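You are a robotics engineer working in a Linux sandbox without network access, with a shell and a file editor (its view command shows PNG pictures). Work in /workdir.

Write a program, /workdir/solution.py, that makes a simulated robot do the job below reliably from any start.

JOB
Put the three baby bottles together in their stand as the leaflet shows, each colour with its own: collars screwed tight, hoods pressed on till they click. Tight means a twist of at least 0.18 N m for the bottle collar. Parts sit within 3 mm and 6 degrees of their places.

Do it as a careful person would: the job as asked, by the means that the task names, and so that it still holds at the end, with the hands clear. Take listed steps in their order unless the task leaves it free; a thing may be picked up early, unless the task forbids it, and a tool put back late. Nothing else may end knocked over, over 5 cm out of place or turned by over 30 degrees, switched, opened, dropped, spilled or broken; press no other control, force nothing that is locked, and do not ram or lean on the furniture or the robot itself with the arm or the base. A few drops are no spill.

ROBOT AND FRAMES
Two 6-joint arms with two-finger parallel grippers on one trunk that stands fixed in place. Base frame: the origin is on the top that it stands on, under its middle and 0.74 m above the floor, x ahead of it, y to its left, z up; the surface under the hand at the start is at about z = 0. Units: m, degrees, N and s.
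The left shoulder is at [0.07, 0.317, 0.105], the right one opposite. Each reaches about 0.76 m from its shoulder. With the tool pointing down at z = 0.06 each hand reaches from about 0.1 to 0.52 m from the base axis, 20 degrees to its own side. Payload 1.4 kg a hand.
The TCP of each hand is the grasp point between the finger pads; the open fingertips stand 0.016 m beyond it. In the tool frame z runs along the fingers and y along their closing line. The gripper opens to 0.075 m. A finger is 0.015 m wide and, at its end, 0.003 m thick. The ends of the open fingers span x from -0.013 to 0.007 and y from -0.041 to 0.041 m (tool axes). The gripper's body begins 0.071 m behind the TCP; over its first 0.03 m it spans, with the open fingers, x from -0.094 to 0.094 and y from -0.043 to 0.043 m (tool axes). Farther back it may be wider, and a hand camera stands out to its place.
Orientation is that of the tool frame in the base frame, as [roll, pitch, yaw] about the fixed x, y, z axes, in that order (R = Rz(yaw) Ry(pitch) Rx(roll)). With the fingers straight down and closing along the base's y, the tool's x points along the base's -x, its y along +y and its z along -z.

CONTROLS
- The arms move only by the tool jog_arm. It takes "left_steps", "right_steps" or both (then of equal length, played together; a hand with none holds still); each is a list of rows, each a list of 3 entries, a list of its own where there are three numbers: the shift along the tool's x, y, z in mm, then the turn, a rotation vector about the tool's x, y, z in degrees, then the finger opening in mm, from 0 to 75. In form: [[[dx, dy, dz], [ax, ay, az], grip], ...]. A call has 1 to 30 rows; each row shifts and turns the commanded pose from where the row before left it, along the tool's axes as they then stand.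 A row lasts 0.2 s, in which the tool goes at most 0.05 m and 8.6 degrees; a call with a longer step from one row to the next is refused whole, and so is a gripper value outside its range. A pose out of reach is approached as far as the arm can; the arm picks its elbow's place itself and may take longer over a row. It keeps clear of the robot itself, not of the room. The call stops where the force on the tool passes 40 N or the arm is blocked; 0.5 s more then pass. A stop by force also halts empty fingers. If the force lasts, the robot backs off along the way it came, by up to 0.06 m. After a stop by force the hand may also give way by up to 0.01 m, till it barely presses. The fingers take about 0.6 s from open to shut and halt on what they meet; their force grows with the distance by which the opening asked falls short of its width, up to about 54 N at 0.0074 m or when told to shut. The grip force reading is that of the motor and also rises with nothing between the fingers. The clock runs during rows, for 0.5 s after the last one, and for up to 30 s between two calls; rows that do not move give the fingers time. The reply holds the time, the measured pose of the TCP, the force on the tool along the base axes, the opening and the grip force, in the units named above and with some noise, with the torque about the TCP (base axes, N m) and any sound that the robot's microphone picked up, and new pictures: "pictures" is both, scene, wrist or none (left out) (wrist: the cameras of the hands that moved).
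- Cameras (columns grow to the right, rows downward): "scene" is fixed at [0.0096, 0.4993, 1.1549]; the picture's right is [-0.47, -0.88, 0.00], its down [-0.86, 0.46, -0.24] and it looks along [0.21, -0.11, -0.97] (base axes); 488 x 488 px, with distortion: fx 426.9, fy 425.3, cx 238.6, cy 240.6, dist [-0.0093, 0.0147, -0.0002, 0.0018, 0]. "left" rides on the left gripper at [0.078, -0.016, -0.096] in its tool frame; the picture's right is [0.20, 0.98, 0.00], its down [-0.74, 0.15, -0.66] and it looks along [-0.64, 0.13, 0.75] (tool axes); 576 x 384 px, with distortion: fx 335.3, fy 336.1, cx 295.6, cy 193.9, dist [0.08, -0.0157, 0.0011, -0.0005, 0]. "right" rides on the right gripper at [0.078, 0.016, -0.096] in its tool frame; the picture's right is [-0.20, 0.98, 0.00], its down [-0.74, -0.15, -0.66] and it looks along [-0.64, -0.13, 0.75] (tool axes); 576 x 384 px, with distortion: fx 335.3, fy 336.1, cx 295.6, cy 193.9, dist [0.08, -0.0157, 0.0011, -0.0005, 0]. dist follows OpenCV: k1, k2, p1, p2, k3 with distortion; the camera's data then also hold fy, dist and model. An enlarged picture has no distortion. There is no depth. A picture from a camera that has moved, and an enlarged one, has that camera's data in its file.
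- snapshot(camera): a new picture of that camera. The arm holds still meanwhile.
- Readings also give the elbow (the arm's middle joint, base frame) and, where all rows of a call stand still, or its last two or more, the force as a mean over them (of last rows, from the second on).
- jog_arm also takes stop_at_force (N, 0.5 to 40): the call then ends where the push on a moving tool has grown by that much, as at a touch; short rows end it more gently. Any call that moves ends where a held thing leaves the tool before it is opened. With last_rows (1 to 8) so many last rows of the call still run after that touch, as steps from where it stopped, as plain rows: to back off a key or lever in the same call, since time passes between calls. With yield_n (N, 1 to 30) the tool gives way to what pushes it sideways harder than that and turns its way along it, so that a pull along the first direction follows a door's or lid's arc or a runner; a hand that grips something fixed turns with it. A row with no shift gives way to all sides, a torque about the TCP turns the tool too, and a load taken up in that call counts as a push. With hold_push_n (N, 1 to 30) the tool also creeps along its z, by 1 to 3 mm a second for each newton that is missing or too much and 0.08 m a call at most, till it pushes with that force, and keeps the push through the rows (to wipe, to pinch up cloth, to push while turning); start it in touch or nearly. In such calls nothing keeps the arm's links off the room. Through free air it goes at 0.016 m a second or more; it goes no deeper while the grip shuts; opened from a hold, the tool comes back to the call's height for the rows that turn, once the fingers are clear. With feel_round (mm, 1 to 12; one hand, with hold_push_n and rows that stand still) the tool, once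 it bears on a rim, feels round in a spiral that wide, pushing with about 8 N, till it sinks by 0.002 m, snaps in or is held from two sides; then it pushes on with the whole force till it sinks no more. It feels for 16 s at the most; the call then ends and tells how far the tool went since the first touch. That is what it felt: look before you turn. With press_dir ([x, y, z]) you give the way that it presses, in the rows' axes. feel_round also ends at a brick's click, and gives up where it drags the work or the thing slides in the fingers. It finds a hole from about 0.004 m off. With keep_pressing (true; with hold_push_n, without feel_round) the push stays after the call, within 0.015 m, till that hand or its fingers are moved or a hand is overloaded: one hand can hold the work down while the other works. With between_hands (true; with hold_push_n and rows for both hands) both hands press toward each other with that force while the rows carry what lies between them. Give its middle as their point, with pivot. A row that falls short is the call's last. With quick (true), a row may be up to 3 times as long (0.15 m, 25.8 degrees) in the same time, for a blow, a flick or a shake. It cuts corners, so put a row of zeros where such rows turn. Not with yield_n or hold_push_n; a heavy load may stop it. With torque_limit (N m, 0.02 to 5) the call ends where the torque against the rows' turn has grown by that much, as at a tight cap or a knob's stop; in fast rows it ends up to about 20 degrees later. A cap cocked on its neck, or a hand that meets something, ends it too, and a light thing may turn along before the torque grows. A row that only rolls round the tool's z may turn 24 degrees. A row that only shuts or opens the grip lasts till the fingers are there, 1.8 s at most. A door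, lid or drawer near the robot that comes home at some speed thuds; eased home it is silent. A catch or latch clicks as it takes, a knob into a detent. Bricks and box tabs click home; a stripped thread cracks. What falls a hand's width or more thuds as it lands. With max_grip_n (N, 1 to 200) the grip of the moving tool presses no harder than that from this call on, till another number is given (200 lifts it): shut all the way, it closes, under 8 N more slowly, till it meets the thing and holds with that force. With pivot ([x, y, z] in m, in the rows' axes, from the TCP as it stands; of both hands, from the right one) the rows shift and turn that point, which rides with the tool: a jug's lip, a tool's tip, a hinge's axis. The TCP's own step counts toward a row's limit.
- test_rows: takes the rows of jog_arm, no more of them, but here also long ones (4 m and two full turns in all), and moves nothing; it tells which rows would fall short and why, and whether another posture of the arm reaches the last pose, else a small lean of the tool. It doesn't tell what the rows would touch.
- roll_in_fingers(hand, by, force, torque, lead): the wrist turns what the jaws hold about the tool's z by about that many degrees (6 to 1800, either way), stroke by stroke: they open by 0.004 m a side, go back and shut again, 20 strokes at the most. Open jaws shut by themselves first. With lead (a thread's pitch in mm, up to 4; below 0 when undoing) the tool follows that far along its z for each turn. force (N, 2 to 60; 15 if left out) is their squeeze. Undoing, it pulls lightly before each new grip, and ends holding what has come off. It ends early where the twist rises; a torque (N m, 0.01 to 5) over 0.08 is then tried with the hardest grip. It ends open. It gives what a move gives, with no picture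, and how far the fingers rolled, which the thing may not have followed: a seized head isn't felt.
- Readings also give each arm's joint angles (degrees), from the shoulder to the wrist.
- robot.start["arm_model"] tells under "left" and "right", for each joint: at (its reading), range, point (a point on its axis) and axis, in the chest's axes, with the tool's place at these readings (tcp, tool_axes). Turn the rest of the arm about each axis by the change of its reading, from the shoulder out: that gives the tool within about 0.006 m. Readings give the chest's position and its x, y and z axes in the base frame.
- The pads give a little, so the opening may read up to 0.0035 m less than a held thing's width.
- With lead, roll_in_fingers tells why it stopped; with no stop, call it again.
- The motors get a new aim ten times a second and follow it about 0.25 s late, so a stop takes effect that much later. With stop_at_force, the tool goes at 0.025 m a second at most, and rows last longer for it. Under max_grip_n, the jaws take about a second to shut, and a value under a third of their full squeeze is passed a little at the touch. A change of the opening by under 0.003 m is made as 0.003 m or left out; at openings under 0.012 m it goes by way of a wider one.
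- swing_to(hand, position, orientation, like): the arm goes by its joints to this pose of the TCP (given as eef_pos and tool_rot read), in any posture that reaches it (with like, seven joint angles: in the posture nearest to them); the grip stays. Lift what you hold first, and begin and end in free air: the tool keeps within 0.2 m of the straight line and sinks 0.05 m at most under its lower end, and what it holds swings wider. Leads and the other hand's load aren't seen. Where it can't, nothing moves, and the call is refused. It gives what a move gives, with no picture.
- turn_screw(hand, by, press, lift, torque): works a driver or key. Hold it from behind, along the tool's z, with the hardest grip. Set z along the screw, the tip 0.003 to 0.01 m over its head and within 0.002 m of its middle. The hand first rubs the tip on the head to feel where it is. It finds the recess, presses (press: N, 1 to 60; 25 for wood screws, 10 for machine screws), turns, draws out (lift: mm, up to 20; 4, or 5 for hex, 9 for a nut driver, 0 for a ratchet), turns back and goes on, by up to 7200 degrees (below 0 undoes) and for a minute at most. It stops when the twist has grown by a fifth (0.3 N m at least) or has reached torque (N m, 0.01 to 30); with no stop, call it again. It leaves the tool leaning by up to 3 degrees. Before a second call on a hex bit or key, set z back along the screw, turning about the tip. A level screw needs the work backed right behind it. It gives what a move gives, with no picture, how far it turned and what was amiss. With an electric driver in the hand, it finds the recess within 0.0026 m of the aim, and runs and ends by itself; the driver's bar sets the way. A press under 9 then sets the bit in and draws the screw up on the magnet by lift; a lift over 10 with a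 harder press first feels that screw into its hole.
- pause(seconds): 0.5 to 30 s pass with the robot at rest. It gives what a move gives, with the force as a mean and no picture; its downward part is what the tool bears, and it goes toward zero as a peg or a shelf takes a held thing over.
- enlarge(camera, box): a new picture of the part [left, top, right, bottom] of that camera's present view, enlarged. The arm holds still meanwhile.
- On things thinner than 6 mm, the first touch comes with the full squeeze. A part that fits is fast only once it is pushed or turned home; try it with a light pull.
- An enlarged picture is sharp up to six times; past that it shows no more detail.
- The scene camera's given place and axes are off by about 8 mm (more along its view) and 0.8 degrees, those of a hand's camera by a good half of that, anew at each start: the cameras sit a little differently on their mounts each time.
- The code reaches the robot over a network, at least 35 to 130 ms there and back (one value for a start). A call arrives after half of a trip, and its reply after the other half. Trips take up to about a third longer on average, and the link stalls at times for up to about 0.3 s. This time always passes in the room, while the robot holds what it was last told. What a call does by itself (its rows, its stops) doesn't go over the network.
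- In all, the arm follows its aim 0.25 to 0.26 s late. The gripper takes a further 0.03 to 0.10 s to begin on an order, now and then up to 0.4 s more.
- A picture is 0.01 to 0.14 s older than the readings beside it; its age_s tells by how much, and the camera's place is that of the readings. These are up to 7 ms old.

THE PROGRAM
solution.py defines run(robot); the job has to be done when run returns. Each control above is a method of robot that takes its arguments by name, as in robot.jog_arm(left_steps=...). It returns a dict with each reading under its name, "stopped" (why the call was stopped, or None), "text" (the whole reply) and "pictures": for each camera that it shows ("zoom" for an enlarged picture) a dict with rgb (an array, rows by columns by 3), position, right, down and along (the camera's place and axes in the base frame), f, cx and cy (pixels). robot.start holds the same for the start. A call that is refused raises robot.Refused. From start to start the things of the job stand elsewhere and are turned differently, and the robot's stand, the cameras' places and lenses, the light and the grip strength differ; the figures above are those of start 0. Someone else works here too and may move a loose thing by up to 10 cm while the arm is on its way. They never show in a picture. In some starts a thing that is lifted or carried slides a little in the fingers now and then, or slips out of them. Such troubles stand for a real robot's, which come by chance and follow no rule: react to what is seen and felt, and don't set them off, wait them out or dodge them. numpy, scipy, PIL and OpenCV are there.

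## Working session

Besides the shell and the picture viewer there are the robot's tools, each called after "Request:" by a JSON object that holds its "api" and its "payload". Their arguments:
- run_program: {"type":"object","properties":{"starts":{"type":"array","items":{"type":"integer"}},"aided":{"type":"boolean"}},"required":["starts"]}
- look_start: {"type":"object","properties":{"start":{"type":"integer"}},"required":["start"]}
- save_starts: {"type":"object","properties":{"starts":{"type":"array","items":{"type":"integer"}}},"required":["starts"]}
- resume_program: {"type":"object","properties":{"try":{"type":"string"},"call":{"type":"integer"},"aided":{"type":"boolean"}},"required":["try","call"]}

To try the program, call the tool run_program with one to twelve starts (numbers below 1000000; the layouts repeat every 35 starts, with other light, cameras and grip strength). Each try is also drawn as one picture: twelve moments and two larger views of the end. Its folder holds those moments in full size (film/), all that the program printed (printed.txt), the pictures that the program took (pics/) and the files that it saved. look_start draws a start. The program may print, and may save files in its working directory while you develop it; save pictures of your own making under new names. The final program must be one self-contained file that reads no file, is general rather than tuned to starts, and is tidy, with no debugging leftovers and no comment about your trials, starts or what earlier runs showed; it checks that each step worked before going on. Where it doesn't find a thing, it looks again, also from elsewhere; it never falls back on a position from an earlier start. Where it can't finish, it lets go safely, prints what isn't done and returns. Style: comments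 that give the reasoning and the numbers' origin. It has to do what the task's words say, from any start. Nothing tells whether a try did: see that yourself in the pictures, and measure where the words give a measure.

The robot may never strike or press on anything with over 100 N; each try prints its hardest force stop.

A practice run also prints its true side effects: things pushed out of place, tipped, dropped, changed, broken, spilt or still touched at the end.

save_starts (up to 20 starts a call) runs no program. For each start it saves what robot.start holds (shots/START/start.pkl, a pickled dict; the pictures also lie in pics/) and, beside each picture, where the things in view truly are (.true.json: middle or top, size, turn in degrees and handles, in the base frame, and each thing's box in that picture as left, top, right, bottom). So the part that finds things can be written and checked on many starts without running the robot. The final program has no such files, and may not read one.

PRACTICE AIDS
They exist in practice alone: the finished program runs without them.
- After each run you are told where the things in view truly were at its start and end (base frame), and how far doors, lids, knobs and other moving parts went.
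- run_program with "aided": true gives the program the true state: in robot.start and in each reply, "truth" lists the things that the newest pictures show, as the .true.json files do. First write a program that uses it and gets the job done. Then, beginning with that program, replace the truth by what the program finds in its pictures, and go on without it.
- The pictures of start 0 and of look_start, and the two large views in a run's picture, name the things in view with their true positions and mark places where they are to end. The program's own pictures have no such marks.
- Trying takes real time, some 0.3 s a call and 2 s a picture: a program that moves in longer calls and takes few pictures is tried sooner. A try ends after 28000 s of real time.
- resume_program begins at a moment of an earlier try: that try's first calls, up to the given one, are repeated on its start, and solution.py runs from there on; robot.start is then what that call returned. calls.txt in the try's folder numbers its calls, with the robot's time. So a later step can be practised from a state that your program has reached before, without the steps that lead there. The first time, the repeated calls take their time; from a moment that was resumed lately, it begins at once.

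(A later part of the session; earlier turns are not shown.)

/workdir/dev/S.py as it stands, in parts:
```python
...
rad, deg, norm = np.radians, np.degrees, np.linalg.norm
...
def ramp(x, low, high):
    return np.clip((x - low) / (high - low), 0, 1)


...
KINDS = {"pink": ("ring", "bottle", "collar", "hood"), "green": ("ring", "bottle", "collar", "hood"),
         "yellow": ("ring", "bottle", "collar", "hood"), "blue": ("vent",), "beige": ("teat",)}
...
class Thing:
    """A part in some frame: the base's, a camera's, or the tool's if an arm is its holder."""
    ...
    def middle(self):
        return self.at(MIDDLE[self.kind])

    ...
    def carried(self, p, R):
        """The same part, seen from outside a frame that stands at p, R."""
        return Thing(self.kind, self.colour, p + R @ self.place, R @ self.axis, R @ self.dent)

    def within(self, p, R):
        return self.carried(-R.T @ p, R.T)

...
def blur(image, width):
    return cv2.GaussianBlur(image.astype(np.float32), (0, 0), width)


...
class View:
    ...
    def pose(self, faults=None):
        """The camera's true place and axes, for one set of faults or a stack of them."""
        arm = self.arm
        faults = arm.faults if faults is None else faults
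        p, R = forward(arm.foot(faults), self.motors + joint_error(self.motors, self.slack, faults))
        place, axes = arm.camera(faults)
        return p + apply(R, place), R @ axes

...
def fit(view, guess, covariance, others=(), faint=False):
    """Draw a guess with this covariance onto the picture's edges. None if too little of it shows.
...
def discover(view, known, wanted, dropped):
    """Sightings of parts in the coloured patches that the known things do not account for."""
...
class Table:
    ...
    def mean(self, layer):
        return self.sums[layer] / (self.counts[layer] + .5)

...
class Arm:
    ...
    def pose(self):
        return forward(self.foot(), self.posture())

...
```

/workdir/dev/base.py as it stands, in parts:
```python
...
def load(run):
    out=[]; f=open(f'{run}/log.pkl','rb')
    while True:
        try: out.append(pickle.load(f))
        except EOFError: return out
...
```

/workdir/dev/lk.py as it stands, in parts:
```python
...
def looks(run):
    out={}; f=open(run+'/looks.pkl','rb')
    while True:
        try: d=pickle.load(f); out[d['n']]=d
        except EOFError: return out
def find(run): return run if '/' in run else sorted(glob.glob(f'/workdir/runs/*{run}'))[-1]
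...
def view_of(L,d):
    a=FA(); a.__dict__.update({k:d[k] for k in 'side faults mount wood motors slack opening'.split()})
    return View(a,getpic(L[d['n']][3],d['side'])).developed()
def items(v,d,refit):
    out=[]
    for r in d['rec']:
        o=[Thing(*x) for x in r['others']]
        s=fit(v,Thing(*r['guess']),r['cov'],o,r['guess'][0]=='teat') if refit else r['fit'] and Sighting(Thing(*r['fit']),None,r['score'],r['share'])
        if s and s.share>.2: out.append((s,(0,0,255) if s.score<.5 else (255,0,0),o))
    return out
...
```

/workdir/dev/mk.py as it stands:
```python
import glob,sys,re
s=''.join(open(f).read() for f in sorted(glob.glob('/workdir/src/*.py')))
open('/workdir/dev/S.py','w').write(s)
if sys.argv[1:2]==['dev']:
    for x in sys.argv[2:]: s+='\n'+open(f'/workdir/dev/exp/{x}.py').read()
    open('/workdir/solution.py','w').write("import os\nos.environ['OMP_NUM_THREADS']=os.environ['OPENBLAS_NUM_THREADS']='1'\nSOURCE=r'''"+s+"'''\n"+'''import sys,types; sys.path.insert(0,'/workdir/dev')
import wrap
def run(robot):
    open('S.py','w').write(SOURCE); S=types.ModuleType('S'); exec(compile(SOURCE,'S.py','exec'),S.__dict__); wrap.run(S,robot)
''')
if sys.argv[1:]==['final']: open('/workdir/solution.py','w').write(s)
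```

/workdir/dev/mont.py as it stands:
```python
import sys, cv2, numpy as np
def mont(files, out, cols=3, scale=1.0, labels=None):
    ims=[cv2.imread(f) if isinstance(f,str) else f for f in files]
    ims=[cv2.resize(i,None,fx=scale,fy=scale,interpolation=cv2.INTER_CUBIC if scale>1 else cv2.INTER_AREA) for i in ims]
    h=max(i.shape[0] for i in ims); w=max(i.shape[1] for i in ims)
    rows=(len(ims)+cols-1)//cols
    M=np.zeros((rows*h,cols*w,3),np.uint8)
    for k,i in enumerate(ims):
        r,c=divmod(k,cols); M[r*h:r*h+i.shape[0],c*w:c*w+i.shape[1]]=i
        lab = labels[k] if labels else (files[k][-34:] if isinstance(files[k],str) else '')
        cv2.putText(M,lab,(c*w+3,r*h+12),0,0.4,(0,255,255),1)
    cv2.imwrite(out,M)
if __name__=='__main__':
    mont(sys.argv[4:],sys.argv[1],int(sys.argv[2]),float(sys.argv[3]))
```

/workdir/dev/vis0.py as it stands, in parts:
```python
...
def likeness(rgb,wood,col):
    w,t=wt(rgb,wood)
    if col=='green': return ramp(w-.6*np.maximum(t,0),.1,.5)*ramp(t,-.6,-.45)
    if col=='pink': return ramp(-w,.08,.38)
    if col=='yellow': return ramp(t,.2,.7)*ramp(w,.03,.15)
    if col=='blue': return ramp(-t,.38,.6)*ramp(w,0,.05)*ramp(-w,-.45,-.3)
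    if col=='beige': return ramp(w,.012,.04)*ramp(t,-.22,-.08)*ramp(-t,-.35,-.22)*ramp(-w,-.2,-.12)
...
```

View /workdir/v/a.png

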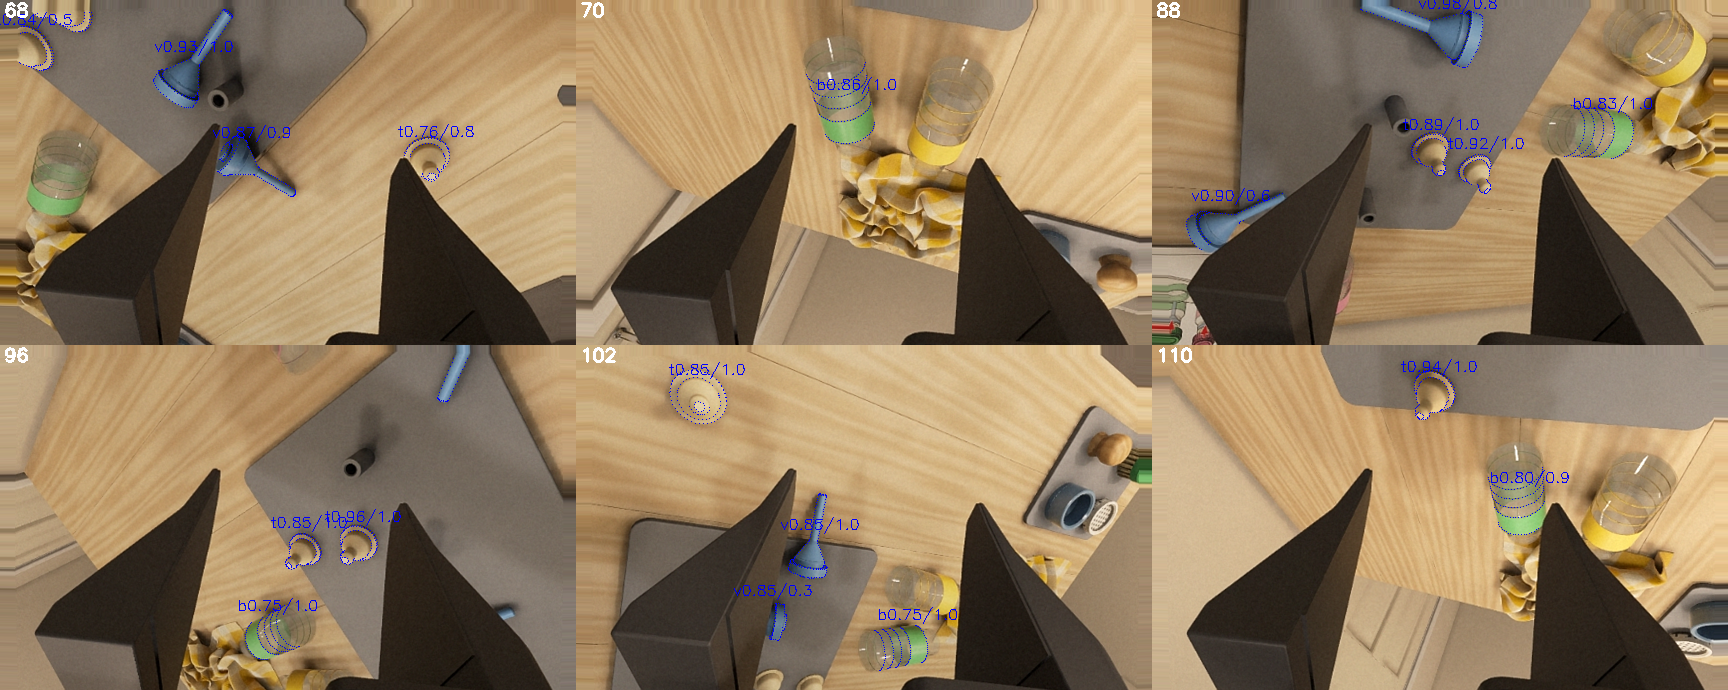

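```bash
cd /workdir && python3 dev/mk.py && cat > dev/t_patch.py <<'E'
import sys; sys.path.insert(0,'/workdir/dev')
from lk import *
run=find(sys.argv[1]); L=load(run); K=looks(run); ims=[]
colour=sys.argv[2]
for n in map(int,sys.argv[3:]):
    d=K[n]; v=view_of(L,d)
    like=blur(v.likeness[colour],1)*~v.fingers
    patches=cv2.morphologyEx(np.uint8(like>.5),cv2.MORPH_OPEN,np.ones((2,2)))
    k,labels,boxes,c=cv2.connectedComponentsWithStats(patches)
    pal=np.random.RandomState(1).randint(60,255,(k,3)).astype(np.uint8); pal[0]=0
    ims.append(np.vstack([v.rgb[:335,:,::-1],pal[labels][:335],np.repeat((like[:335,:,None]*255).astype(np.uint8),3,2)]))
cv2.imwrite('/workdir/v/a.png',np.hstack(ims))
E
python3 dev/t_patch.py 060_start2069 yellow 70 88 110
```

```text
(no output)
```

View /workdir/v/a.png

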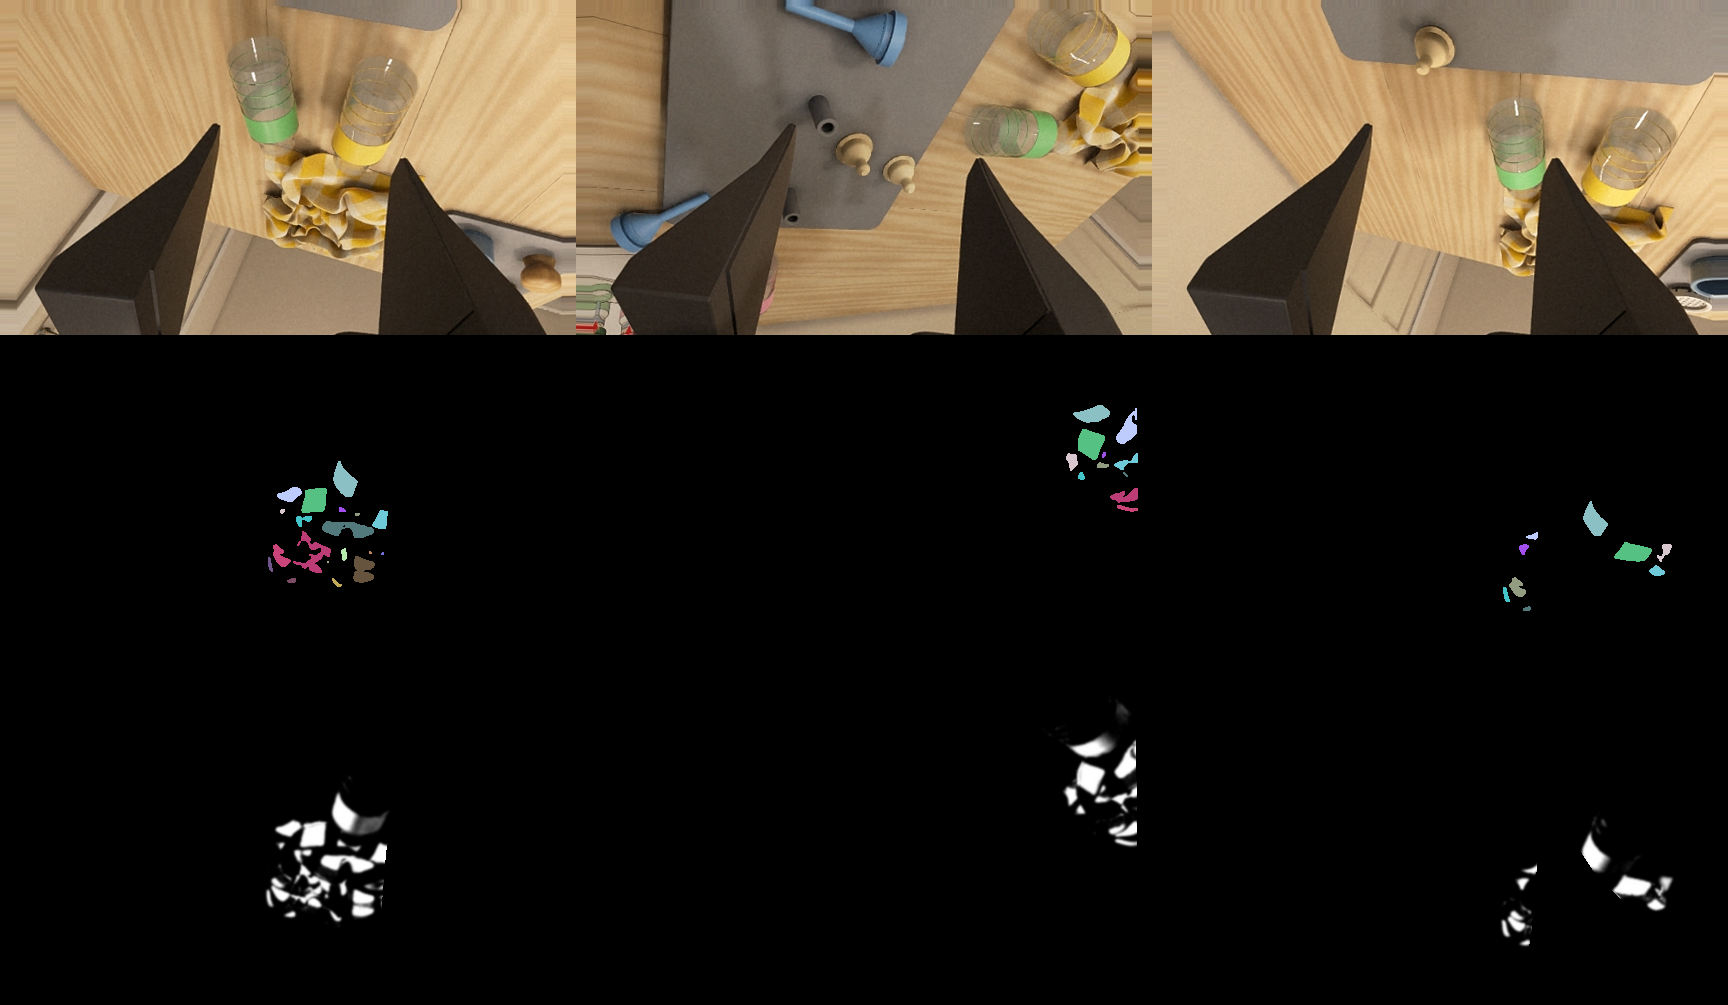

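```bash
cd /workdir && cat > dev/t_tint.py <<'E'
import sys; sys.path.insert(0,'/workdir/dev')
from lk import *
np.set_printoptions(precision=2,suppress=True,linewidth=200)
run=find('060_start2069'); L=load(run); K=looks(run)
v=view_of(L,K[70]); print(v.arm.wood)
for x,y in [(340,145),(350,152),(360,156),(370,156),(380,150),(385,145),(400,100),(420,120),(300,60),(200,100)]:
    print((x,y),v.rgb[y,x],round(float(v.deep[y,x]),2),round(float(v.cold[y,x]),2),round(float(v.likeness['yellow'][y,x]),2))
v=view_of(L,K[110])
for x,y in [(437,180),(445,190),(455,197),(465,198),(475,194),(482,186),(400,100),(520,180)]:
    print((x,y),v.rgb[y,x],round(float(v.deep[y,x]),2),round(float(v.cold[y,x]),2),round(float(v.likeness['yellow'][y,x]),2))
E
python3 dev/t_tint.py; ls dev
```

```text
[ 0.21 -0.34]
(340, 145) [210 167  38] 0.91 0.49 1.0
(350, 152) [226 191  60] 0.63 0.4 1.0
(360, 156) [236 209  97] 0.31 0.27 0.28
(370, 156) [237 209  96] 0.32 0.28 0.29
(380, 150) [237 210  94] 0.33 0.29 0.34
(385, 145) [247 217 107] 0.27 0.24 0.17
(400, 100) [175 151 118] -0.12 0.01 0.0
(420, 120) [215 186 134] -0.05 0.04 0.0
(300, 60) [173 136  90] 0.06 0.01 0.0
(200, 100) [202 169 117] -0.01 0.03 0.0
(437, 180) [195 148  34] 0.91 0.44 1.0
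(445, 190) [238 203  61] 0.7 0.45 1.0
(455, 197) [253 225 116] 0.22 0.24 0.05
(465, 198) [255 230 120] 0.2 0.24 0.01
(475, 194) [255 233 121] 0.21 0.25 0.03
(482, 186) [181 146  99] 0.03 0.02 0.0
(400, 100) [216 179 127] -0.01 0.02 0.0
(520, 180) [235 204 152] -0.09 0.04 0.0
S.py
__pycache__
aims.py
audit.py
base.py
cache.py
cl.py
disc.py
ed.py
ends.py
err.py
exp
fing.py
foll.py
hello.py
hits.py
hits2.py
kin0.py
lk.py
mk.py
mont.py
moved.py
msgs.py
ov.py
peek.py
phantom.py
plan.py
plan2.py
plan3.py
plan4.py
pp.sh
prof.py
reach.py
rel.py
rel.sh
replay.py
seated.py
sees.py
seq.py
stiff.py
stops.py
sv.py
t.py
t2.py
t_patch.py
t_tint.py
tb.py
tb.sh
tb_make.py
tb_show.py
teat_make.py
teat_show.py
teat_test.py
teats.py
tr.sh
truths.py
tx.py
vis0.py
wrap.py
xp.py
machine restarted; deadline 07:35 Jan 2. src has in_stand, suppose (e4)
```

```bash
cd /workdir && ls runs/*/looks.pkl | wc -l; ls runs/*/log.pkl | tr '\n' ' '; echo; for r in runs/05[0-9]_* runs/060_*; do echo -n "$r:$(ls $r/pics 2>/dev/null | wc -l) "; done; echo; cat dev/disc.py | head -50; cat dev/sv.py | head -40; df -h /workdir | tail -1
```

```text
149
runs/005_start1/log.pkl runs/006_start1/log.pkl runs/006_start2/log.pkl runs/006_start30/log.pkl runs/008_start1/log.pkl runs/009_start1/log.pkl runs/010_start1/log.pkl runs/011_start1/log.pkl runs/012_start1/log.pkl runs/013_start1/log.pkl runs/014_start1/log.pkl runs/015_start1/log.pkl runs/016_start1/log.pkl runs/016_start106/log.pkl runs/016_start36/log.pkl runs/016_start71/log.pkl runs/017_start1015/log.pkl runs/017_start1016/log.pkl runs/017_start1017/log.pkl runs/017_start1018/log.pkl runs/017_start1019/log.pkl runs/017_start1020/log.pkl runs/017_start1021/log.pkl runs/017_start1022/log.pkl runs/017_start1023/log.pkl runs/017_start1024/log.pkl runs/017_start1025/log.pkl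 runs/017_start1026/log.pkl runs/018_start2/log.pkl runs/020_start1/log.pkl runs/021_start5/log.pkl runs/023_start2/log.pkl runs/031_start146/log.pkl runs/032_start146/log.pkl runs/033_start146/log.pkl runs/039_start1/log.pkl runs/049_start61/log.pkl runs/060_start2069/log.pkl runs/060_start60/log.pkl runs/060_start61/log.pkl runs/060_start63/log.pkl runs/060_start64/log.pkl runs/060_start65/log.pkl 
runs/050_start55:0 runs/050_start61:0 runs/050_start62:0 runs/050_start63:0 runs/050_start64:0 runs/050_start65:0 runs/050_start66:0 runs/050_start67:0 runs/051_start2034:356 runs/051_start60:266 runs/051_start61:298 runs/051_start62:344 runs/051_start63:298 runs/051_start64:306 runs/051_start65:290 runs/051_start66:292 runs/052_start2036:438 runs/052_start2037:458 runs/052_start2038:442 runs/052_start2039:432 runs/052_start2040:446 runs/052_start2041:438 runs/052_start2042:476 runs/052_start2044:432 runs/052_start2045:480 runs/052_start2046:448 runs/052_start2069:2620 runs/052_start2078:534 runs/053_start2069:6 runs/054_start2069:6 runs/055_start2069:6 runs/056_start2069:6 runs/057_start2069:8 runs/058_start2069:8 runs/059_start2069:4 runs/060_start2069:1168 runs/060_start60:1524 runs/060_start61:594 runs/060_start63:596 runs/060_start64:514 runs/060_start65:796 
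"re-run discover on recorded looks: disc.py RUN colour kind a b"
import sys; sys.path.insert(0,'/workdir/dev')
from lk import *
run=find(sys.argv[1]); sort=tuple(sys.argv[2:4]); a,b=map(int,sys.argv[4:6]); L=load(run); K=looks(run)
for n in sorted(K):
    if not a<=n<=b: continue
    d=K[n]; v=view_of(L,d); P=v.pose()
    known=[Thing(*x).within(*P) for x,h,seated,cr in d['things'] if not h and (seated or (x[1],x[0])!=sort or sort[1] in('vent','teat'))]
    known=[s for s in known if .03<s.middle()[2] and norm(s.middle())<.6 and (abs(s.middle()[:2])-.03<s.middle()[2]*v.centre/v.f).all()]
    t=time.process_time(); F=discover(v,known,{sort},{sort}); t=time.process_time()-t
    print(n,f'{t:.1f}s',*[f'{s.thing} {s.score:.2f}/{s.share:.1f} {s.thing.carried(*P).place} tilt {deg(np.arccos(s.thing.carried(*P).axis[2])):.0f} {s.thing.carried(*P).axis};' for s in F])
"offline survey harness"
import sys,os,glob,time,pickle; sys.path.insert(0,'/workdir/dev')
os.environ['OMP_NUM_THREADS']=os.environ['OPENBLAS_NUM_THREADS']='1'
import S
from S import *
from base import load,getpic
from mont import mont
cv2.setNumThreads(1)
np.set_printoptions(precision=3,suppress=True,linewidth=200)
HALF=dict(bottle=.055,vent=.0415,teat=.0185,collar=.0135,hood=.0235,ring=.0115)
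class Fake:
    def __init__(s,start): s.start=start
    def jog_arm(s,**k): return s.next
    def snapshot(s,camera): return {'pictures':{camera:s.pic}}
def views_of(run):
    L=load(run); rob=Fake(L[0][3]); arms={k:Arm(rob,k) for k in SIDES}; V={k:[] for k in SIDES}; P={k:[] for k in SIDES}; T={}
    for n,name,k,d in L:
        for t in d.get('truth',[]): T[(t['name'],tuple(t['centre']))]=t
        if name=='jog_arm':
            s='left' if 'left_steps' in k else 'right'; a=arms[s]; b=a.motors; a.read(d); a.slack=np.clip(a.slack-(a.motors-b)/rad(.2)*(abs(a.motors-b)>rad(1)),-1,1)
        if name=='snapshot' and k['camera']!='scene':
            a=arms[k['camera']]; rob.pic=getpic(d); p=a.snapshot(); V[a.side].append(View(a,p)); V[a.side][-1].n=n; P[a.side].append(p)
    for k in SIDES: arms[k].wood=wood_tint(V[k])
    return arms,V,truths(T.values())
def truths(T):
    out=[]
    for t in T:
        k=t['name'].split()[-1]; c=np.array(t['centre'])
        if k=='stand': out+=[('ring',c+.09*j*about(2,rad(t['yaw']))[:,0]+[0,0,.0035],0) for j in(-1,0,1)]
        elif k in HALF: out.append((k,c-[0,0,.0005*(k in('hood','collar','teat'))],t['tilt']))
    return out
def match(T,t):
    c=t.at(HALF[t.kind]); o=[x for x in T if x[0]==t.kind]
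    x=min(o,key=lambda x:norm(x[1]-c)); return c-x[1],deg(np.arccos(t.axis[2]))-x[2]
def draw(view,items,z=2):
    im=cv2.resize(view.rgb[...,::-1],None,fx=z,fy=z,interpolation=cv2.INTER_CUBIC)
    for s,col,*oth in items:
        e=edges_of(view,s.thing,oth[0] if oth else [])
        for u,k in zip(e.pixels,e.sorts): cv2.circle(im,tuple(np.round((u+.5)*z-.5).astype(int).tolist()),1 if z>1 and k==0 else 0,col,-1)
        u=view.pixel(s.thing.middle())*z; cv2.putText(im,f'{s.thing.kind[0]}{s.score:.2f}/{s.share:.1f}',(int(u[0])-30,int(u[1])-25*z),0,.5,col,1)
/dev/vda        252G  6.1G   76G   8% /
```

```bash
cd /workdir && cat dev/wrap.py; cat dev/exp/askew.py; cat dev/mk.py
```

```text
"dev wrapper: logs calls, sightings and truth comparisons"
import os,sys,time,traceback,pickle,builtins
import numpy as np
from base import Log
HALF=dict(bottle=.055,vent=.0415,teat=.0185,collar=.0135,hood=.0235,ring=.0115)
def plain(t): return (t.kind,t.colour,t.place.copy(),t.axis.copy(),t.dent.copy())
def instrument(S,r,out,looks):
    np.set_printoptions(precision=2,suppress=True,linewidth=220)
    import cv2; cv2.setNumThreads(1)
    G={}
    def w(*a): out.write(f'[{r.n} {r.last["time_s"]:.0f}s] '+' '.join(map(str,a))+'\n'); out.flush()
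    def pr(*a):
        w(*a)
        if str(a[0]).startswith(('trouble','given','not done')):
            G['troubles']=G.get('troubles',0)+1
            if G['troubles']<3 and str(a[0]).startswith('trouble'): builtins.print(r.n,str(a[0])[9:90])
    S.print=pr
    def truth(t):
        p=t.carried(*t.holder.pose()) if t.holder else t; c=p.at(HALF[t.kind])
        o=[x for x in r.last.get('truth',[]) if x['name'].split()[-1]==t.kind]
        if not o: return ''
        x=min(o,key=lambda x:S.norm(x['centre']-c)); e=(c-x['centre'])*1000
        return f' e({e[0]:.1f},{e[1]:.1f},{e[2]:.1f}) t{S.deg(np.arccos(p.axis[2])):.0f}/{x.get("tilt",0)}' if S.norm(e)<60 else ''
    fit=S.fit; track=S.World.track; study=S.World.study
    def fit_(view,guess,cov,others=(),*a):
        s=fit(view,guess,cov,others,*a); G.setdefault('fits',[]).append((guess,s,others)); G.setdefault('covs',[]).append(cov); return s
    def track_(self,view,thing):
        G['fits']=[]; G['covs']=[]; s=track(self,view,thing); G['seen'].append((thing,s,*G['fits'][0])); g,f,o=G['fits'][0]
        G['rec'].append(dict(guess=plain(g),cov=G['covs'][0],fit=f and plain(f.thing),score=f and f.score,share=f and f.share,others=[plain(x) for x in o],res=s,held=bool(thing.holder),seated=thing.seated)); return s
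    def study_(self,view,*a):
        G['seen']=[]; G['rec']=[]; before=list(self.things); shown=study(self,view,*a); f=sys._getframe(1); names=[]
        while f and len(names)<4 and f.f_code.co_name not in('assemble','run'): names.append(f.f_code.co_name); f=f.f_back
        w('  look',view.arm.side[0],view.n if view.n!=r.n else '','<'.join([x for x in names[1:] if x not in('g','add_part')][:2]),' '.join(f'{t.colour[0]}{t.kind[0]}{"*"*bool(t.holder)}{s.score*100:.0f}/{s.share*10:.0f}{"" if sc else "!" if sc==0 else "?"}'+(truth(t) if (t.holder or t is G.get("part") or t is G.get("top")) and t in self.things else '') for t,sc,g,s,o in G['seen'] if s and s.share>.25),
          *[f'+{t}{t.middle()}' for t in self.things if t not in before],*[f'-{t}' for t in before if t not in self.things])
        a=view.arm; pickle.dump(dict(n=view.n,side=a.side,faults=a.faults,mount=a.mount,wood=a.wood,motors=view.motors,slack=view.slack,opening=view.opening,rec=G['rec'],where=names[1:],things=[(plain(t),t.holder and t.holder.side,t.seated,t.credit) for t in self.things]),looks); looks.flush()
        return shown
    vi=S.View.__init__
    def vi_(self,*a): vi(self,*a); self.n=r.n
    S.View.__init__=vi_
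    play=S.Arm.play
    def play_(self,aims,*a,**k):
        aims=list(aims); rec=dict(side=self.side,n=r.n+1,aim0=self.aim.copy(),m0=self.motors.copy(),aims=np.array(aims),k=k,by=sys._getframe(1).f_code.co_name,rest=k.get('rest',2))
        x=play(self,aims,*a,**k); rec.update(aim1=self.aim.copy(),m1=self.motors.copy(),ok=x,F=self.reading('ft_force')); pickle.dump(rec,plays); plays.flush()
        if 'torque_limit' in k: w('  turn F',rec['F'],'T',self.reading('ft_torque'),'STOP'*('torque' in self.halt) or self.halt[:60],self.heard[-40:])
        if rec['by']=='push_down' and k.get('rest')==3: w('  press F',rec['F'],self.halt[:60],self.heard[-40:])
        return x
    S.Arm.play=play_; plays=open(os.path.dirname(os.path.abspath(looks.name))+'/plays.pkl','wb')
    route=S.route
    def route_(arm,q1,room,*a):
        t=time.process_time(); ok=False
        try: x=route(arm,q1,room,*a); ok=x; return x
        finally:
            t=time.process_time()-t
            if not ok or len(ok)>1: pickle.dump(dict(n=r.n,side=arm.side,q0=arm.posture(),q1=q1,foot=arm.foot(),balls=arm.balls(),faults=arm.faults,room=room.__dict__,way=ok,t=t),open('routes.pkl','ab'))
    S.route=route_
    S.fit=fit_; S.World.track=track_; S.World.study=study_
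    def trace(name,fn):
        f=getattr(S.Job,name)
        def g(self,*a,**k):
            t=time.process_time(); G['job']=self; fn(self,a,None); x=f(self,*a,**k); fn(self,a,(x,time.process_time()-t)); return x
        setattr(S.Job,name,g)
    def cg(s,a,x):
        G['part']=a[0]; G['top']=a[1][-1]
        if x and x[0]: (arm,grip,R,sp),t=x; len(a)>2 or w("grip"+" SNUG"*(sp<.01),a[0],a[0].middle(),'axis',a[0].axis,arm.side,'lean',round(S.lean_of(grip)),'h',round(1000*S.height_of(grip)),'q',S.deg(S.inverse(arm.foot(),*S.tool_for(grip,a[0].place,a[0].axis,R))).round(),f'{t:.1f}s')
    trace('choose_grip',cg)
    trace('choose_push',lambda s,a,x: x and w('nudge',a[0],a[0].middle(),'axis',a[0].axis,x[0][0].side,'from',x[0][2],'to',x[0][3],'z',x[0][1][:,2],f'{x[1]:.1f}s'))
    trace('push_down',lambda s,a,x: x or a[0].seated or w('tap',a[0]))
    trace('back_out',lambda s,a,x: w('back_out',a[0].pose()[0]))
    trace('put',lambda s,a,x: x or w('put',a[0].load,'lean',round(S.lean_of(a[0].load)),'open',a[0].opening,'q',S.deg(S.inverse(a[0].foot(),*S.tool_for(a[0].load,S.seat_of(a[1],a[0].load.kind),S.UP,a[2]))).round()))
    trace('set_down',lambda s,a,x: x or w('set_down',a[0].load))
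    def lg(s,a,x):
        if not x: p,R=a[0].pose(); l=a[0].load; w('let_go off',(p+R@l.place-a[1])*1000,'F',a[0].reading('ft_force'),(a[0].reply['stopped'] or '')[:50])
    trace('let_go',lg)
    def st(s,a,x):
        t=G['part']=s.on_top(a[0])
        if x and t: base=S.base_of(a[0],t.kind); w('sits',bool(x[0]),(t.middle()-base.at(S.HANDLING[t.kind].seat+S.MIDDLE[t.kind]))*1000,'tilt',round(S.deg(np.arccos(t.axis[2])),1))
        elif x: w('sits: gone')
    trace('sitting',st)
    trace('review',lambda s,a,x: w('review',a[0][-1],'done' if x else '',a[0][0].place))
    def cs(s,a,x):
        G['part']=a[0][-1]
        if x: w('stroke',x[0][0].side,round(S.lean_of(x[0][1])),S.deg(x[0][2]))
    trace('choose_stroke',cs)
    trace('survey',lambda s,a,x: x and w('survey',f'{x[1]:.0f}s cpu','leaflet',np.array(s.leaflet),'pegs',np.array(s.pegs).ravel(),'missing',s.world.missing(),len(s.world.things)))
    trace('survey',lambda s,a,x: x and pickle.dump(dict(means=[np.float16(s.table.mean(i)) for i in range(3)],leaflet=s.leaflet,pegs=s.pegs,things=[plain(t) for t in s.world.things]),open('table.pkl','wb')))
    return G
def run(S,robot):
    r=Log(robot); t0=time.time(); out=open('trace.txt','w'); G=instrument(S,r,out,open('looks.pkl','wb'))
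    try: S.run(r)
    except Exception: traceback.print_exc(file=out); traceback.print_exc(limit=-3,file=sys.stdout)
    import resource; j=G.get('job'); print('END',j and [j.stage(s) for s in j.stacks.values()],'MB',resource.getrusage(0).ru_maxrss//1024,'troubles',G.get('troubles',0),'calls',r.n,'robot',round(r.last['time_s']),'wall',round(time.time()-t0),'cpu',round(time.process_time()))
# teats, collars and hoods are let go off their seats' middle on purpose
_put=Job.put; _rng=np.random.default_rng(); _n=Counter(); _ask=World.askew; _sup=Job.suppose
_times={(k,c):int(_rng.choice(v)) for c in COLOURS for k,v in (('teat',[0,0,1]),('collar',[0,1,1]),('hood',[1,2]))}
def put_(self,arm,stack,R):
    key=arm.load.kind,stack[0].colour
    if _n[key]>=_times.get(key,0): return _put(self,arm,stack,R)
    def low(arm,p,R,step,force):
        _n[key]+=1
        d=about(2,_rng.uniform(0,6.3))[:,0]*_rng.uniform(*{'teat':(.005,.009),'collar':(.003,.006),'hood':(.005,.009)}[key[0]])
        print('ASKEW',key,(d*1000).round(1))
        arm.slide(arm.pose()[0]+d,R,.004)
        Job.lower(self,arm,p+d+(.004 if key[0]!='collar' else .014)*UP,R,step,4)
        return 0
    self.lower=low
    try: return _put(self,arm,stack,R)
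    finally: del self.lower
def ask_(self,view,thing,others):
    s=_ask(self,view,thing,others)
    if s:
        t=s.thing.carried(*view.pose())
        print('HYP',thing,'score %.2f share %.2f tilt %.0f'%(s.score,s.share,deg(angle_between(t.axis,UP))),(1000*(t.middle()-thing.middle())).round(0))
    return s
def sup_(self,stack):
    _sup(self,stack); t=self.on_top(stack)
    print('SUPPOSE',next_sort(stack),stack[0].colour,'->',t and '%.2f'%t.best)
Job.put=put_; World.askew=ask_; Job.suppose=sup_
_os=Job.open_steps
def _open(self):
    s=_os(self)
    return [] if self.arms[0].robot.n>1700 else s
Job.open_steps=_open
import glob,sys,re
s=''.join(open(f).read() for f in sorted(glob.glob('/workdir/src/*.py')))
open('/workdir/dev/S.py','w').write(s)
if sys.argv[1:2]==['dev']:
    for x in sys.argv[2:]: s+='\n'+open(f'/workdir/dev/exp/{x}.py').read()
    open('/workdir/solution.py','w').write("import os\nos.environ['OMP_NUM_THREADS']=os.environ['OPENBLAS_NUM_THREADS']='1'\nSOURCE=r'''"+s+"'''\n"+'''import sys,types; sys.path.insert(0,'/workdir/dev')
import wrap
def run(robot):
    open('S.py','w').write(SOURCE); S=types.ModuleType('S'); exec(compile(SOURCE,'S.py','exec'),S.__dict__); wrap.run(S,robot)
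''')
if sys.argv[1:]==['final']: open('/workdir/solution.py','w').write(s)
```

```bash
cd /workdir && cat > dev/t_yellow.py <<'E'
import sys; sys.path.insert(0,'/workdir/dev')
from lk import *
import collections
def variants(v):
    lit=ramp(v.image.max(2),18,35); c,d=v.cold,v.deep
    return {'old':v.likeness['yellow'],
            'new':(lit*ramp(d+.25*ramp(c,.1,.22)*ramp(-c,-.5,-.35),.2,.6)*ramp(c,.03,.15)).astype(np.float32),
            'new2':(lit*ramp(d+.25*ramp(c,.1,.22)*ramp(-c,-.5,-.35)*ramp(v.image.max(2),170,230),.2,.6)*ramp(c,.03,.15)).astype(np.float32)}
res=[]; disc=[]
for name in sys.argv[2:]:
    run=find(name); L=load(run); K=looks(run)
    for n in sorted(K)[:230]:
        d=K[n]; recs=[r for r in d['rec'] if r['guess'][1]=='yellow' and r['fit'] and r['share']>.4]
        sv='survey' in d['where']
        if not (recs or sv): continue
        v=view_of(L,d); P=v.pose(); V=variants(v)
        for r in recs:
            row={}
            for k,like in V.items():
                v.likeness['yellow']=like
                s=fit(v,Thing(*r['guess']),r['cov'],[Thing(*x) for x in r['others']],r['held'])
                row[k]=s and (s.score,s.thing.middle(),s.thing.axis)
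            res.append((name,n,r['guess'][0],r['held'],r['seated'],row))
        if sv:
            known=[Thing(*x).within(*P) for x,h,seated,cr in d['things'] if x[1]!='yellow']
            known=[s for s in known if .03<s.middle()[2] and norm(s.middle())<.6 and (abs(s.middle()[:2])-.03<s.middle()[2]*v.centre/v.f).all()]
            for k,like in V.items():
                v.likeness['yellow']=like
                for s in discover(v,known,{('yellow',x) for x in KINDS['yellow']},set()):
                    t=s.thing.carried(*P); disc.append((name,n,k,t.kind,s.score,t.middle()))
pickle.dump((res,disc),open(sys.argv[1],'wb'))
E
(time python3 dev/t_yellow.py /tmp/y1.pkl 060_start2069 060_start60 060_start61) 2>&1 | tail -5 &
(time python3 dev/t_yellow.py /tmp/y2.pkl 060_start63 060_start64 060_start65) 2>&1 | tail -5; wait
```

```text
real	1m49.619s
user	1m46.563s
sys	0m0.638s

real	2m0.034s
user	1m57.748s
sys	0m0.808s
```

```bash
cd /workdir && cat > dev/t_yellow2.py <<'E'
import pickle,numpy as np,collections
np.set_printoptions(precision=2,suppress=True,linewidth=200)
res,disc=[sum(x,[]) for x in zip(*[pickle.load(open(f,'rb')) for f in('/tmp/y1.pkl','/tmp/y2.pkl')])]
g=collections.defaultdict(list)
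for name,n,kind,held,seated,row in res:
    if all(row.values()): g[kind,held].append([row[k][0] for k in row]+[1000*np.linalg.norm(row[k][1]-row['old'][1]) for k in('new','new2')]+[np.degrees(np.arccos(min(1,row[k][2]@row['old'][2]))) for k in('new','new2')])
for k,v in sorted(g.items()):
    v=np.array(v); print(k,len(v),'mean',v.mean(0),'p5',np.percentile(v[:,:3],5,axis=0),'p95 move',np.percentile(v[:,3:],95,axis=0),'worse>.05',((v[:,1:3]-v[:,:1])<-.05).sum(0),'better',((v[:,1:3]-v[:,:1])>.05).sum(0))
c=collections.defaultdict(lambda:collections.defaultdict(list))
for name,n,k,kind,score,m in disc: c[name,kind,tuple(np.round(m[:2]/.06).astype(int).tolist())][k].append(score)
for key,v in sorted(c.items()): print(key,np.array(key[2])*.06,*[f'{k}:{len(v[k])} {np.mean(v[k]) if v[k] else 0:.2f}' for k in('old','new','new2')])
E
python3 dev/t_yellow2.py
```

```text
('bottle', False) 282 mean [0.76 0.78 0.76 0.16 0.05 0.23 0.08] p5 [0.47 0.53 0.47] p95 move [0.76 0.19 0.85 0.19] worse>.05 [0 0] better [34  3]
('bottle', True) 30 mean [0.93 0.93 0.93 0.03 0.01 0.02 0.  ] p5 [0.86 0.87 0.85] p95 move [0.12 0.03 0.06 0.02] worse>.05 [0 0] better [0 0]
('collar', False) 371 mean [0.83 0.84 0.83 0.1  0.05 0.13 0.07] p5 [0.65 0.71 0.67] p95 move [0.29 0.18 0.48 0.26] worse>.05 [0 0] better [21 11]
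('collar', True) 28 mean [0.83 0.84 0.83 0.03 0.01 0.03 0.02] p5 [0.76 0.76 0.76] p95 move [0.07 0.04 0.07 0.07] worse>.05 [0 0] better [0 0]
('hood', False) 145 mean [0.88 0.89 0.89 0.06 0.04 0.06 0.04] p5 [0.81 0.81 0.81] p95 move [0.18 0.14 0.15 0.11] worse>.05 [0 0] better [2 1]
('hood', True) 5 mean [0.84 0.84 0.84 0.01 0.01 0.01 0.01] p5 [0.8 0.8 0.8] p95 move [0.02 0.01 0.03 0.01] worse>.05 [0 0] better [0 0]
('ring', False) 206 mean [0.79 0.82 0.8  0.3  0.18 0.45 0.19] p5 [0.66 0.68 0.67] p95 move [1.02 0.38 2.3  0.61] worse>.05 [1 3] better [50  5]
('060_start2069', 'bottle', (4, 13)) [0.24 0.78] old:0 0.00 new:4 0.82 new2:4 0.85
('060_start2069', 'collar', (6, -1)) [ 0.36 -0.06] old:11 0.90 new:11 0.90 new2:11 0.90
('060_start2069', 'hood', (4, -3)) [ 0.24 -0.18] old:13 0.91 new:13 0.91 new2:13 0.91
('060_start2069', 'ring', (7, 4)) [0.42 0.24] old:7 0.83 new:7 0.87 new2:7 0.84
('060_start2069', 'ring', (7, 5)) [0.42 0.3 ] old:1 0.80 new:1 0.87 new2:1 0.83
('060_start60', 'bottle', (4, 5)) [0.24 0.3 ] old:5 0.78 new:6 0.76 new2:5 0.78
('060_start60', 'collar', (6, -5)) [ 0.36 -0.3 ] old:4 0.84 new:3 0.86 new2:4 0.84
('060_start60', 'collar', (6, -4)) [ 0.36 -0.24] old:2 0.85 new:2 0.85 new2:2 0.85
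('060_start60', 'hood', (2, -8)) [ 0.12 -0.48] old:6 0.85 new:6 0.86 new2:6 0.86
('060_start60', 'hood', (6, -5)) [ 0.36 -0.3 ] old:0 0.00 new:1 0.93 new2:0 0.00
('060_start60', 'ring', (7, -1)) [ 0.42 -0.06] old:6 0.75 new:7 0.78 new2:6 0.77
('060_start61', 'bottle', (4, 8)) [0.24 0.48] old:4 0.91 new:5 0.91 new2:5 0.90
('060_start61', 'collar', (4, -6)) [ 0.24 -0.36] old:1 0.66 new:1 0.67 new2:1 0.67
('060_start61', 'collar', (7, -4)) [ 0.42 -0.24] old:5 0.88 new:5 0.88 new2:5 0.88
('060_start61', 'hood', (4, -6)) [ 0.24 -0.36] old:4 0.89 new:4 0.90 new2:4 0.89
('060_start61', 'ring', (7, 1)) [0.42 0.06] old:7 0.78 new:8 0.82 new2:8 0.81
('060_start63', 'bottle', (2, 11)) [0.12 0.66] old:3 0.82 new:2 0.80 new2:3 0.81
('060_start63', 'bottle', (3, 11)) [0.18 0.66] old:2 0.85 new:3 0.86 new2:2 0.85
('060_start63', 'bottle', (5, -1)) [ 0.3  -0.06] old:0 0.00 new:1 0.61 new2:0 0.00
('060_start63', 'collar', (5, -1)) [ 0.3  -0.06] old:6 0.88 new:6 0.88 new2:6 0.88
('060_start63', 'hood', (2, -1)) [ 0.12 -0.06] old:5 0.85 new:5 0.88 new2:5 0.86
('060_start63', 'ring', (3, 3)) [0.18 0.18] old:1 0.69 new:2 0.74 new2:2 0.71
('060_start64', 'bottle', (5, 8)) [0.3  0.48] old:3 0.86 new:3 0.87 new2:3 0.86
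('060_start64', 'collar', (8, -6)) [ 0.48 -0.36] old:7 0.88 new:7 0.89 new2:7 0.88
('060_start64', 'hood', (4, -5)) [ 0.24 -0.3 ] old:5 0.88 new:5 0.90 new2:5 0.90
('060_start64', 'ring', (8, 1)) [0.48 0.06] old:6 0.83 new:6 0.88 new2:5 0.84
('060_start65', 'bottle', (4, 12)) [0.24 0.72] old:3 0.84 new:3 0.87 new2:3 0.87
('060_start65', 'bottle', (5, 12)) [0.3  0.72] old:1 0.70 new:1 0.69 new2:1 0.84
('060_start65', 'collar', (7, -2)) [ 0.42 -0.12] old:7 0.91 new:7 0.91 new2:7 0.91
('060_start65', 'hood', (5, -4)) [ 0.3  -0.24] old:8 0.89 new:8 0.90 new2:8 0.90
('060_start65', 'ring', (8, 4)) [0.48 0.24] old:4 0.85 new:4 0.87 new2:4 0.85
```

```bash
cd /workdir && python3 - <<'E'
import pickle,numpy as np
res,disc=[sum(x,[]) for x in zip(*[pickle.load(open(f,'rb')) for f in('/tmp/y1.pkl','/tmp/y2.pkl')])]
for name,n,k,kind,score,m in disc:
    if name=='060_start60' and abs(m[0]-.36)<.05 and abs(m[1]+.28)<.06 or name=='060_start63' and abs(m[0]-.3)<.05 and abs(m[1]+.06)<.06 and kind=='bottle': print(name,n,k,kind,round(score,2),m.round(3))
E
```

```text
060_start60 32 old collar 0.88 [ 0.343 -0.271  0.021]
060_start60 32 new collar 0.9 [ 0.343 -0.271  0.021]
060_start60 32 new2 collar 0.9 [ 0.343 -0.271  0.021]
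060_start60 42 old collar 0.79 [ 0.343 -0.27   0.02 ]
060_start60 42 new collar 0.78 [ 0.343 -0.27   0.02 ]
060_start60 42 new2 collar 0.79 [ 0.343 -0.27   0.02 ]
060_start60 60 old collar 0.81 [ 0.343 -0.27   0.02 ]
060_start60 60 new collar 0.81 [ 0.343 -0.27   0.021]
060_start60 60 new2 collar 0.81 [ 0.343 -0.27   0.02 ]
060_start60 78 old collar 0.89 [ 0.343 -0.27   0.02 ]
060_start60 78 new collar 0.89 [ 0.343 -0.27   0.02 ]
060_start60 78 new2 collar 0.89 [ 0.343 -0.27   0.02 ]
060_start60 104 old collar 0.9 [ 0.342 -0.271  0.021]
060_start60 104 new collar 0.89 [ 0.342 -0.271  0.021]
060_start60 104 new2 collar 0.9 [ 0.342 -0.271  0.021]
060_start60 108 old collar 0.81 [ 0.342 -0.271  0.018]
060_start60 108 new hood 0.93 [ 0.343 -0.274  0.014]
060_start60 108 new2 collar 0.79 [ 0.341 -0.271  0.016]
060_start63 86 new bottle 0.61 [ 0.271 -0.031  0.02 ]
```

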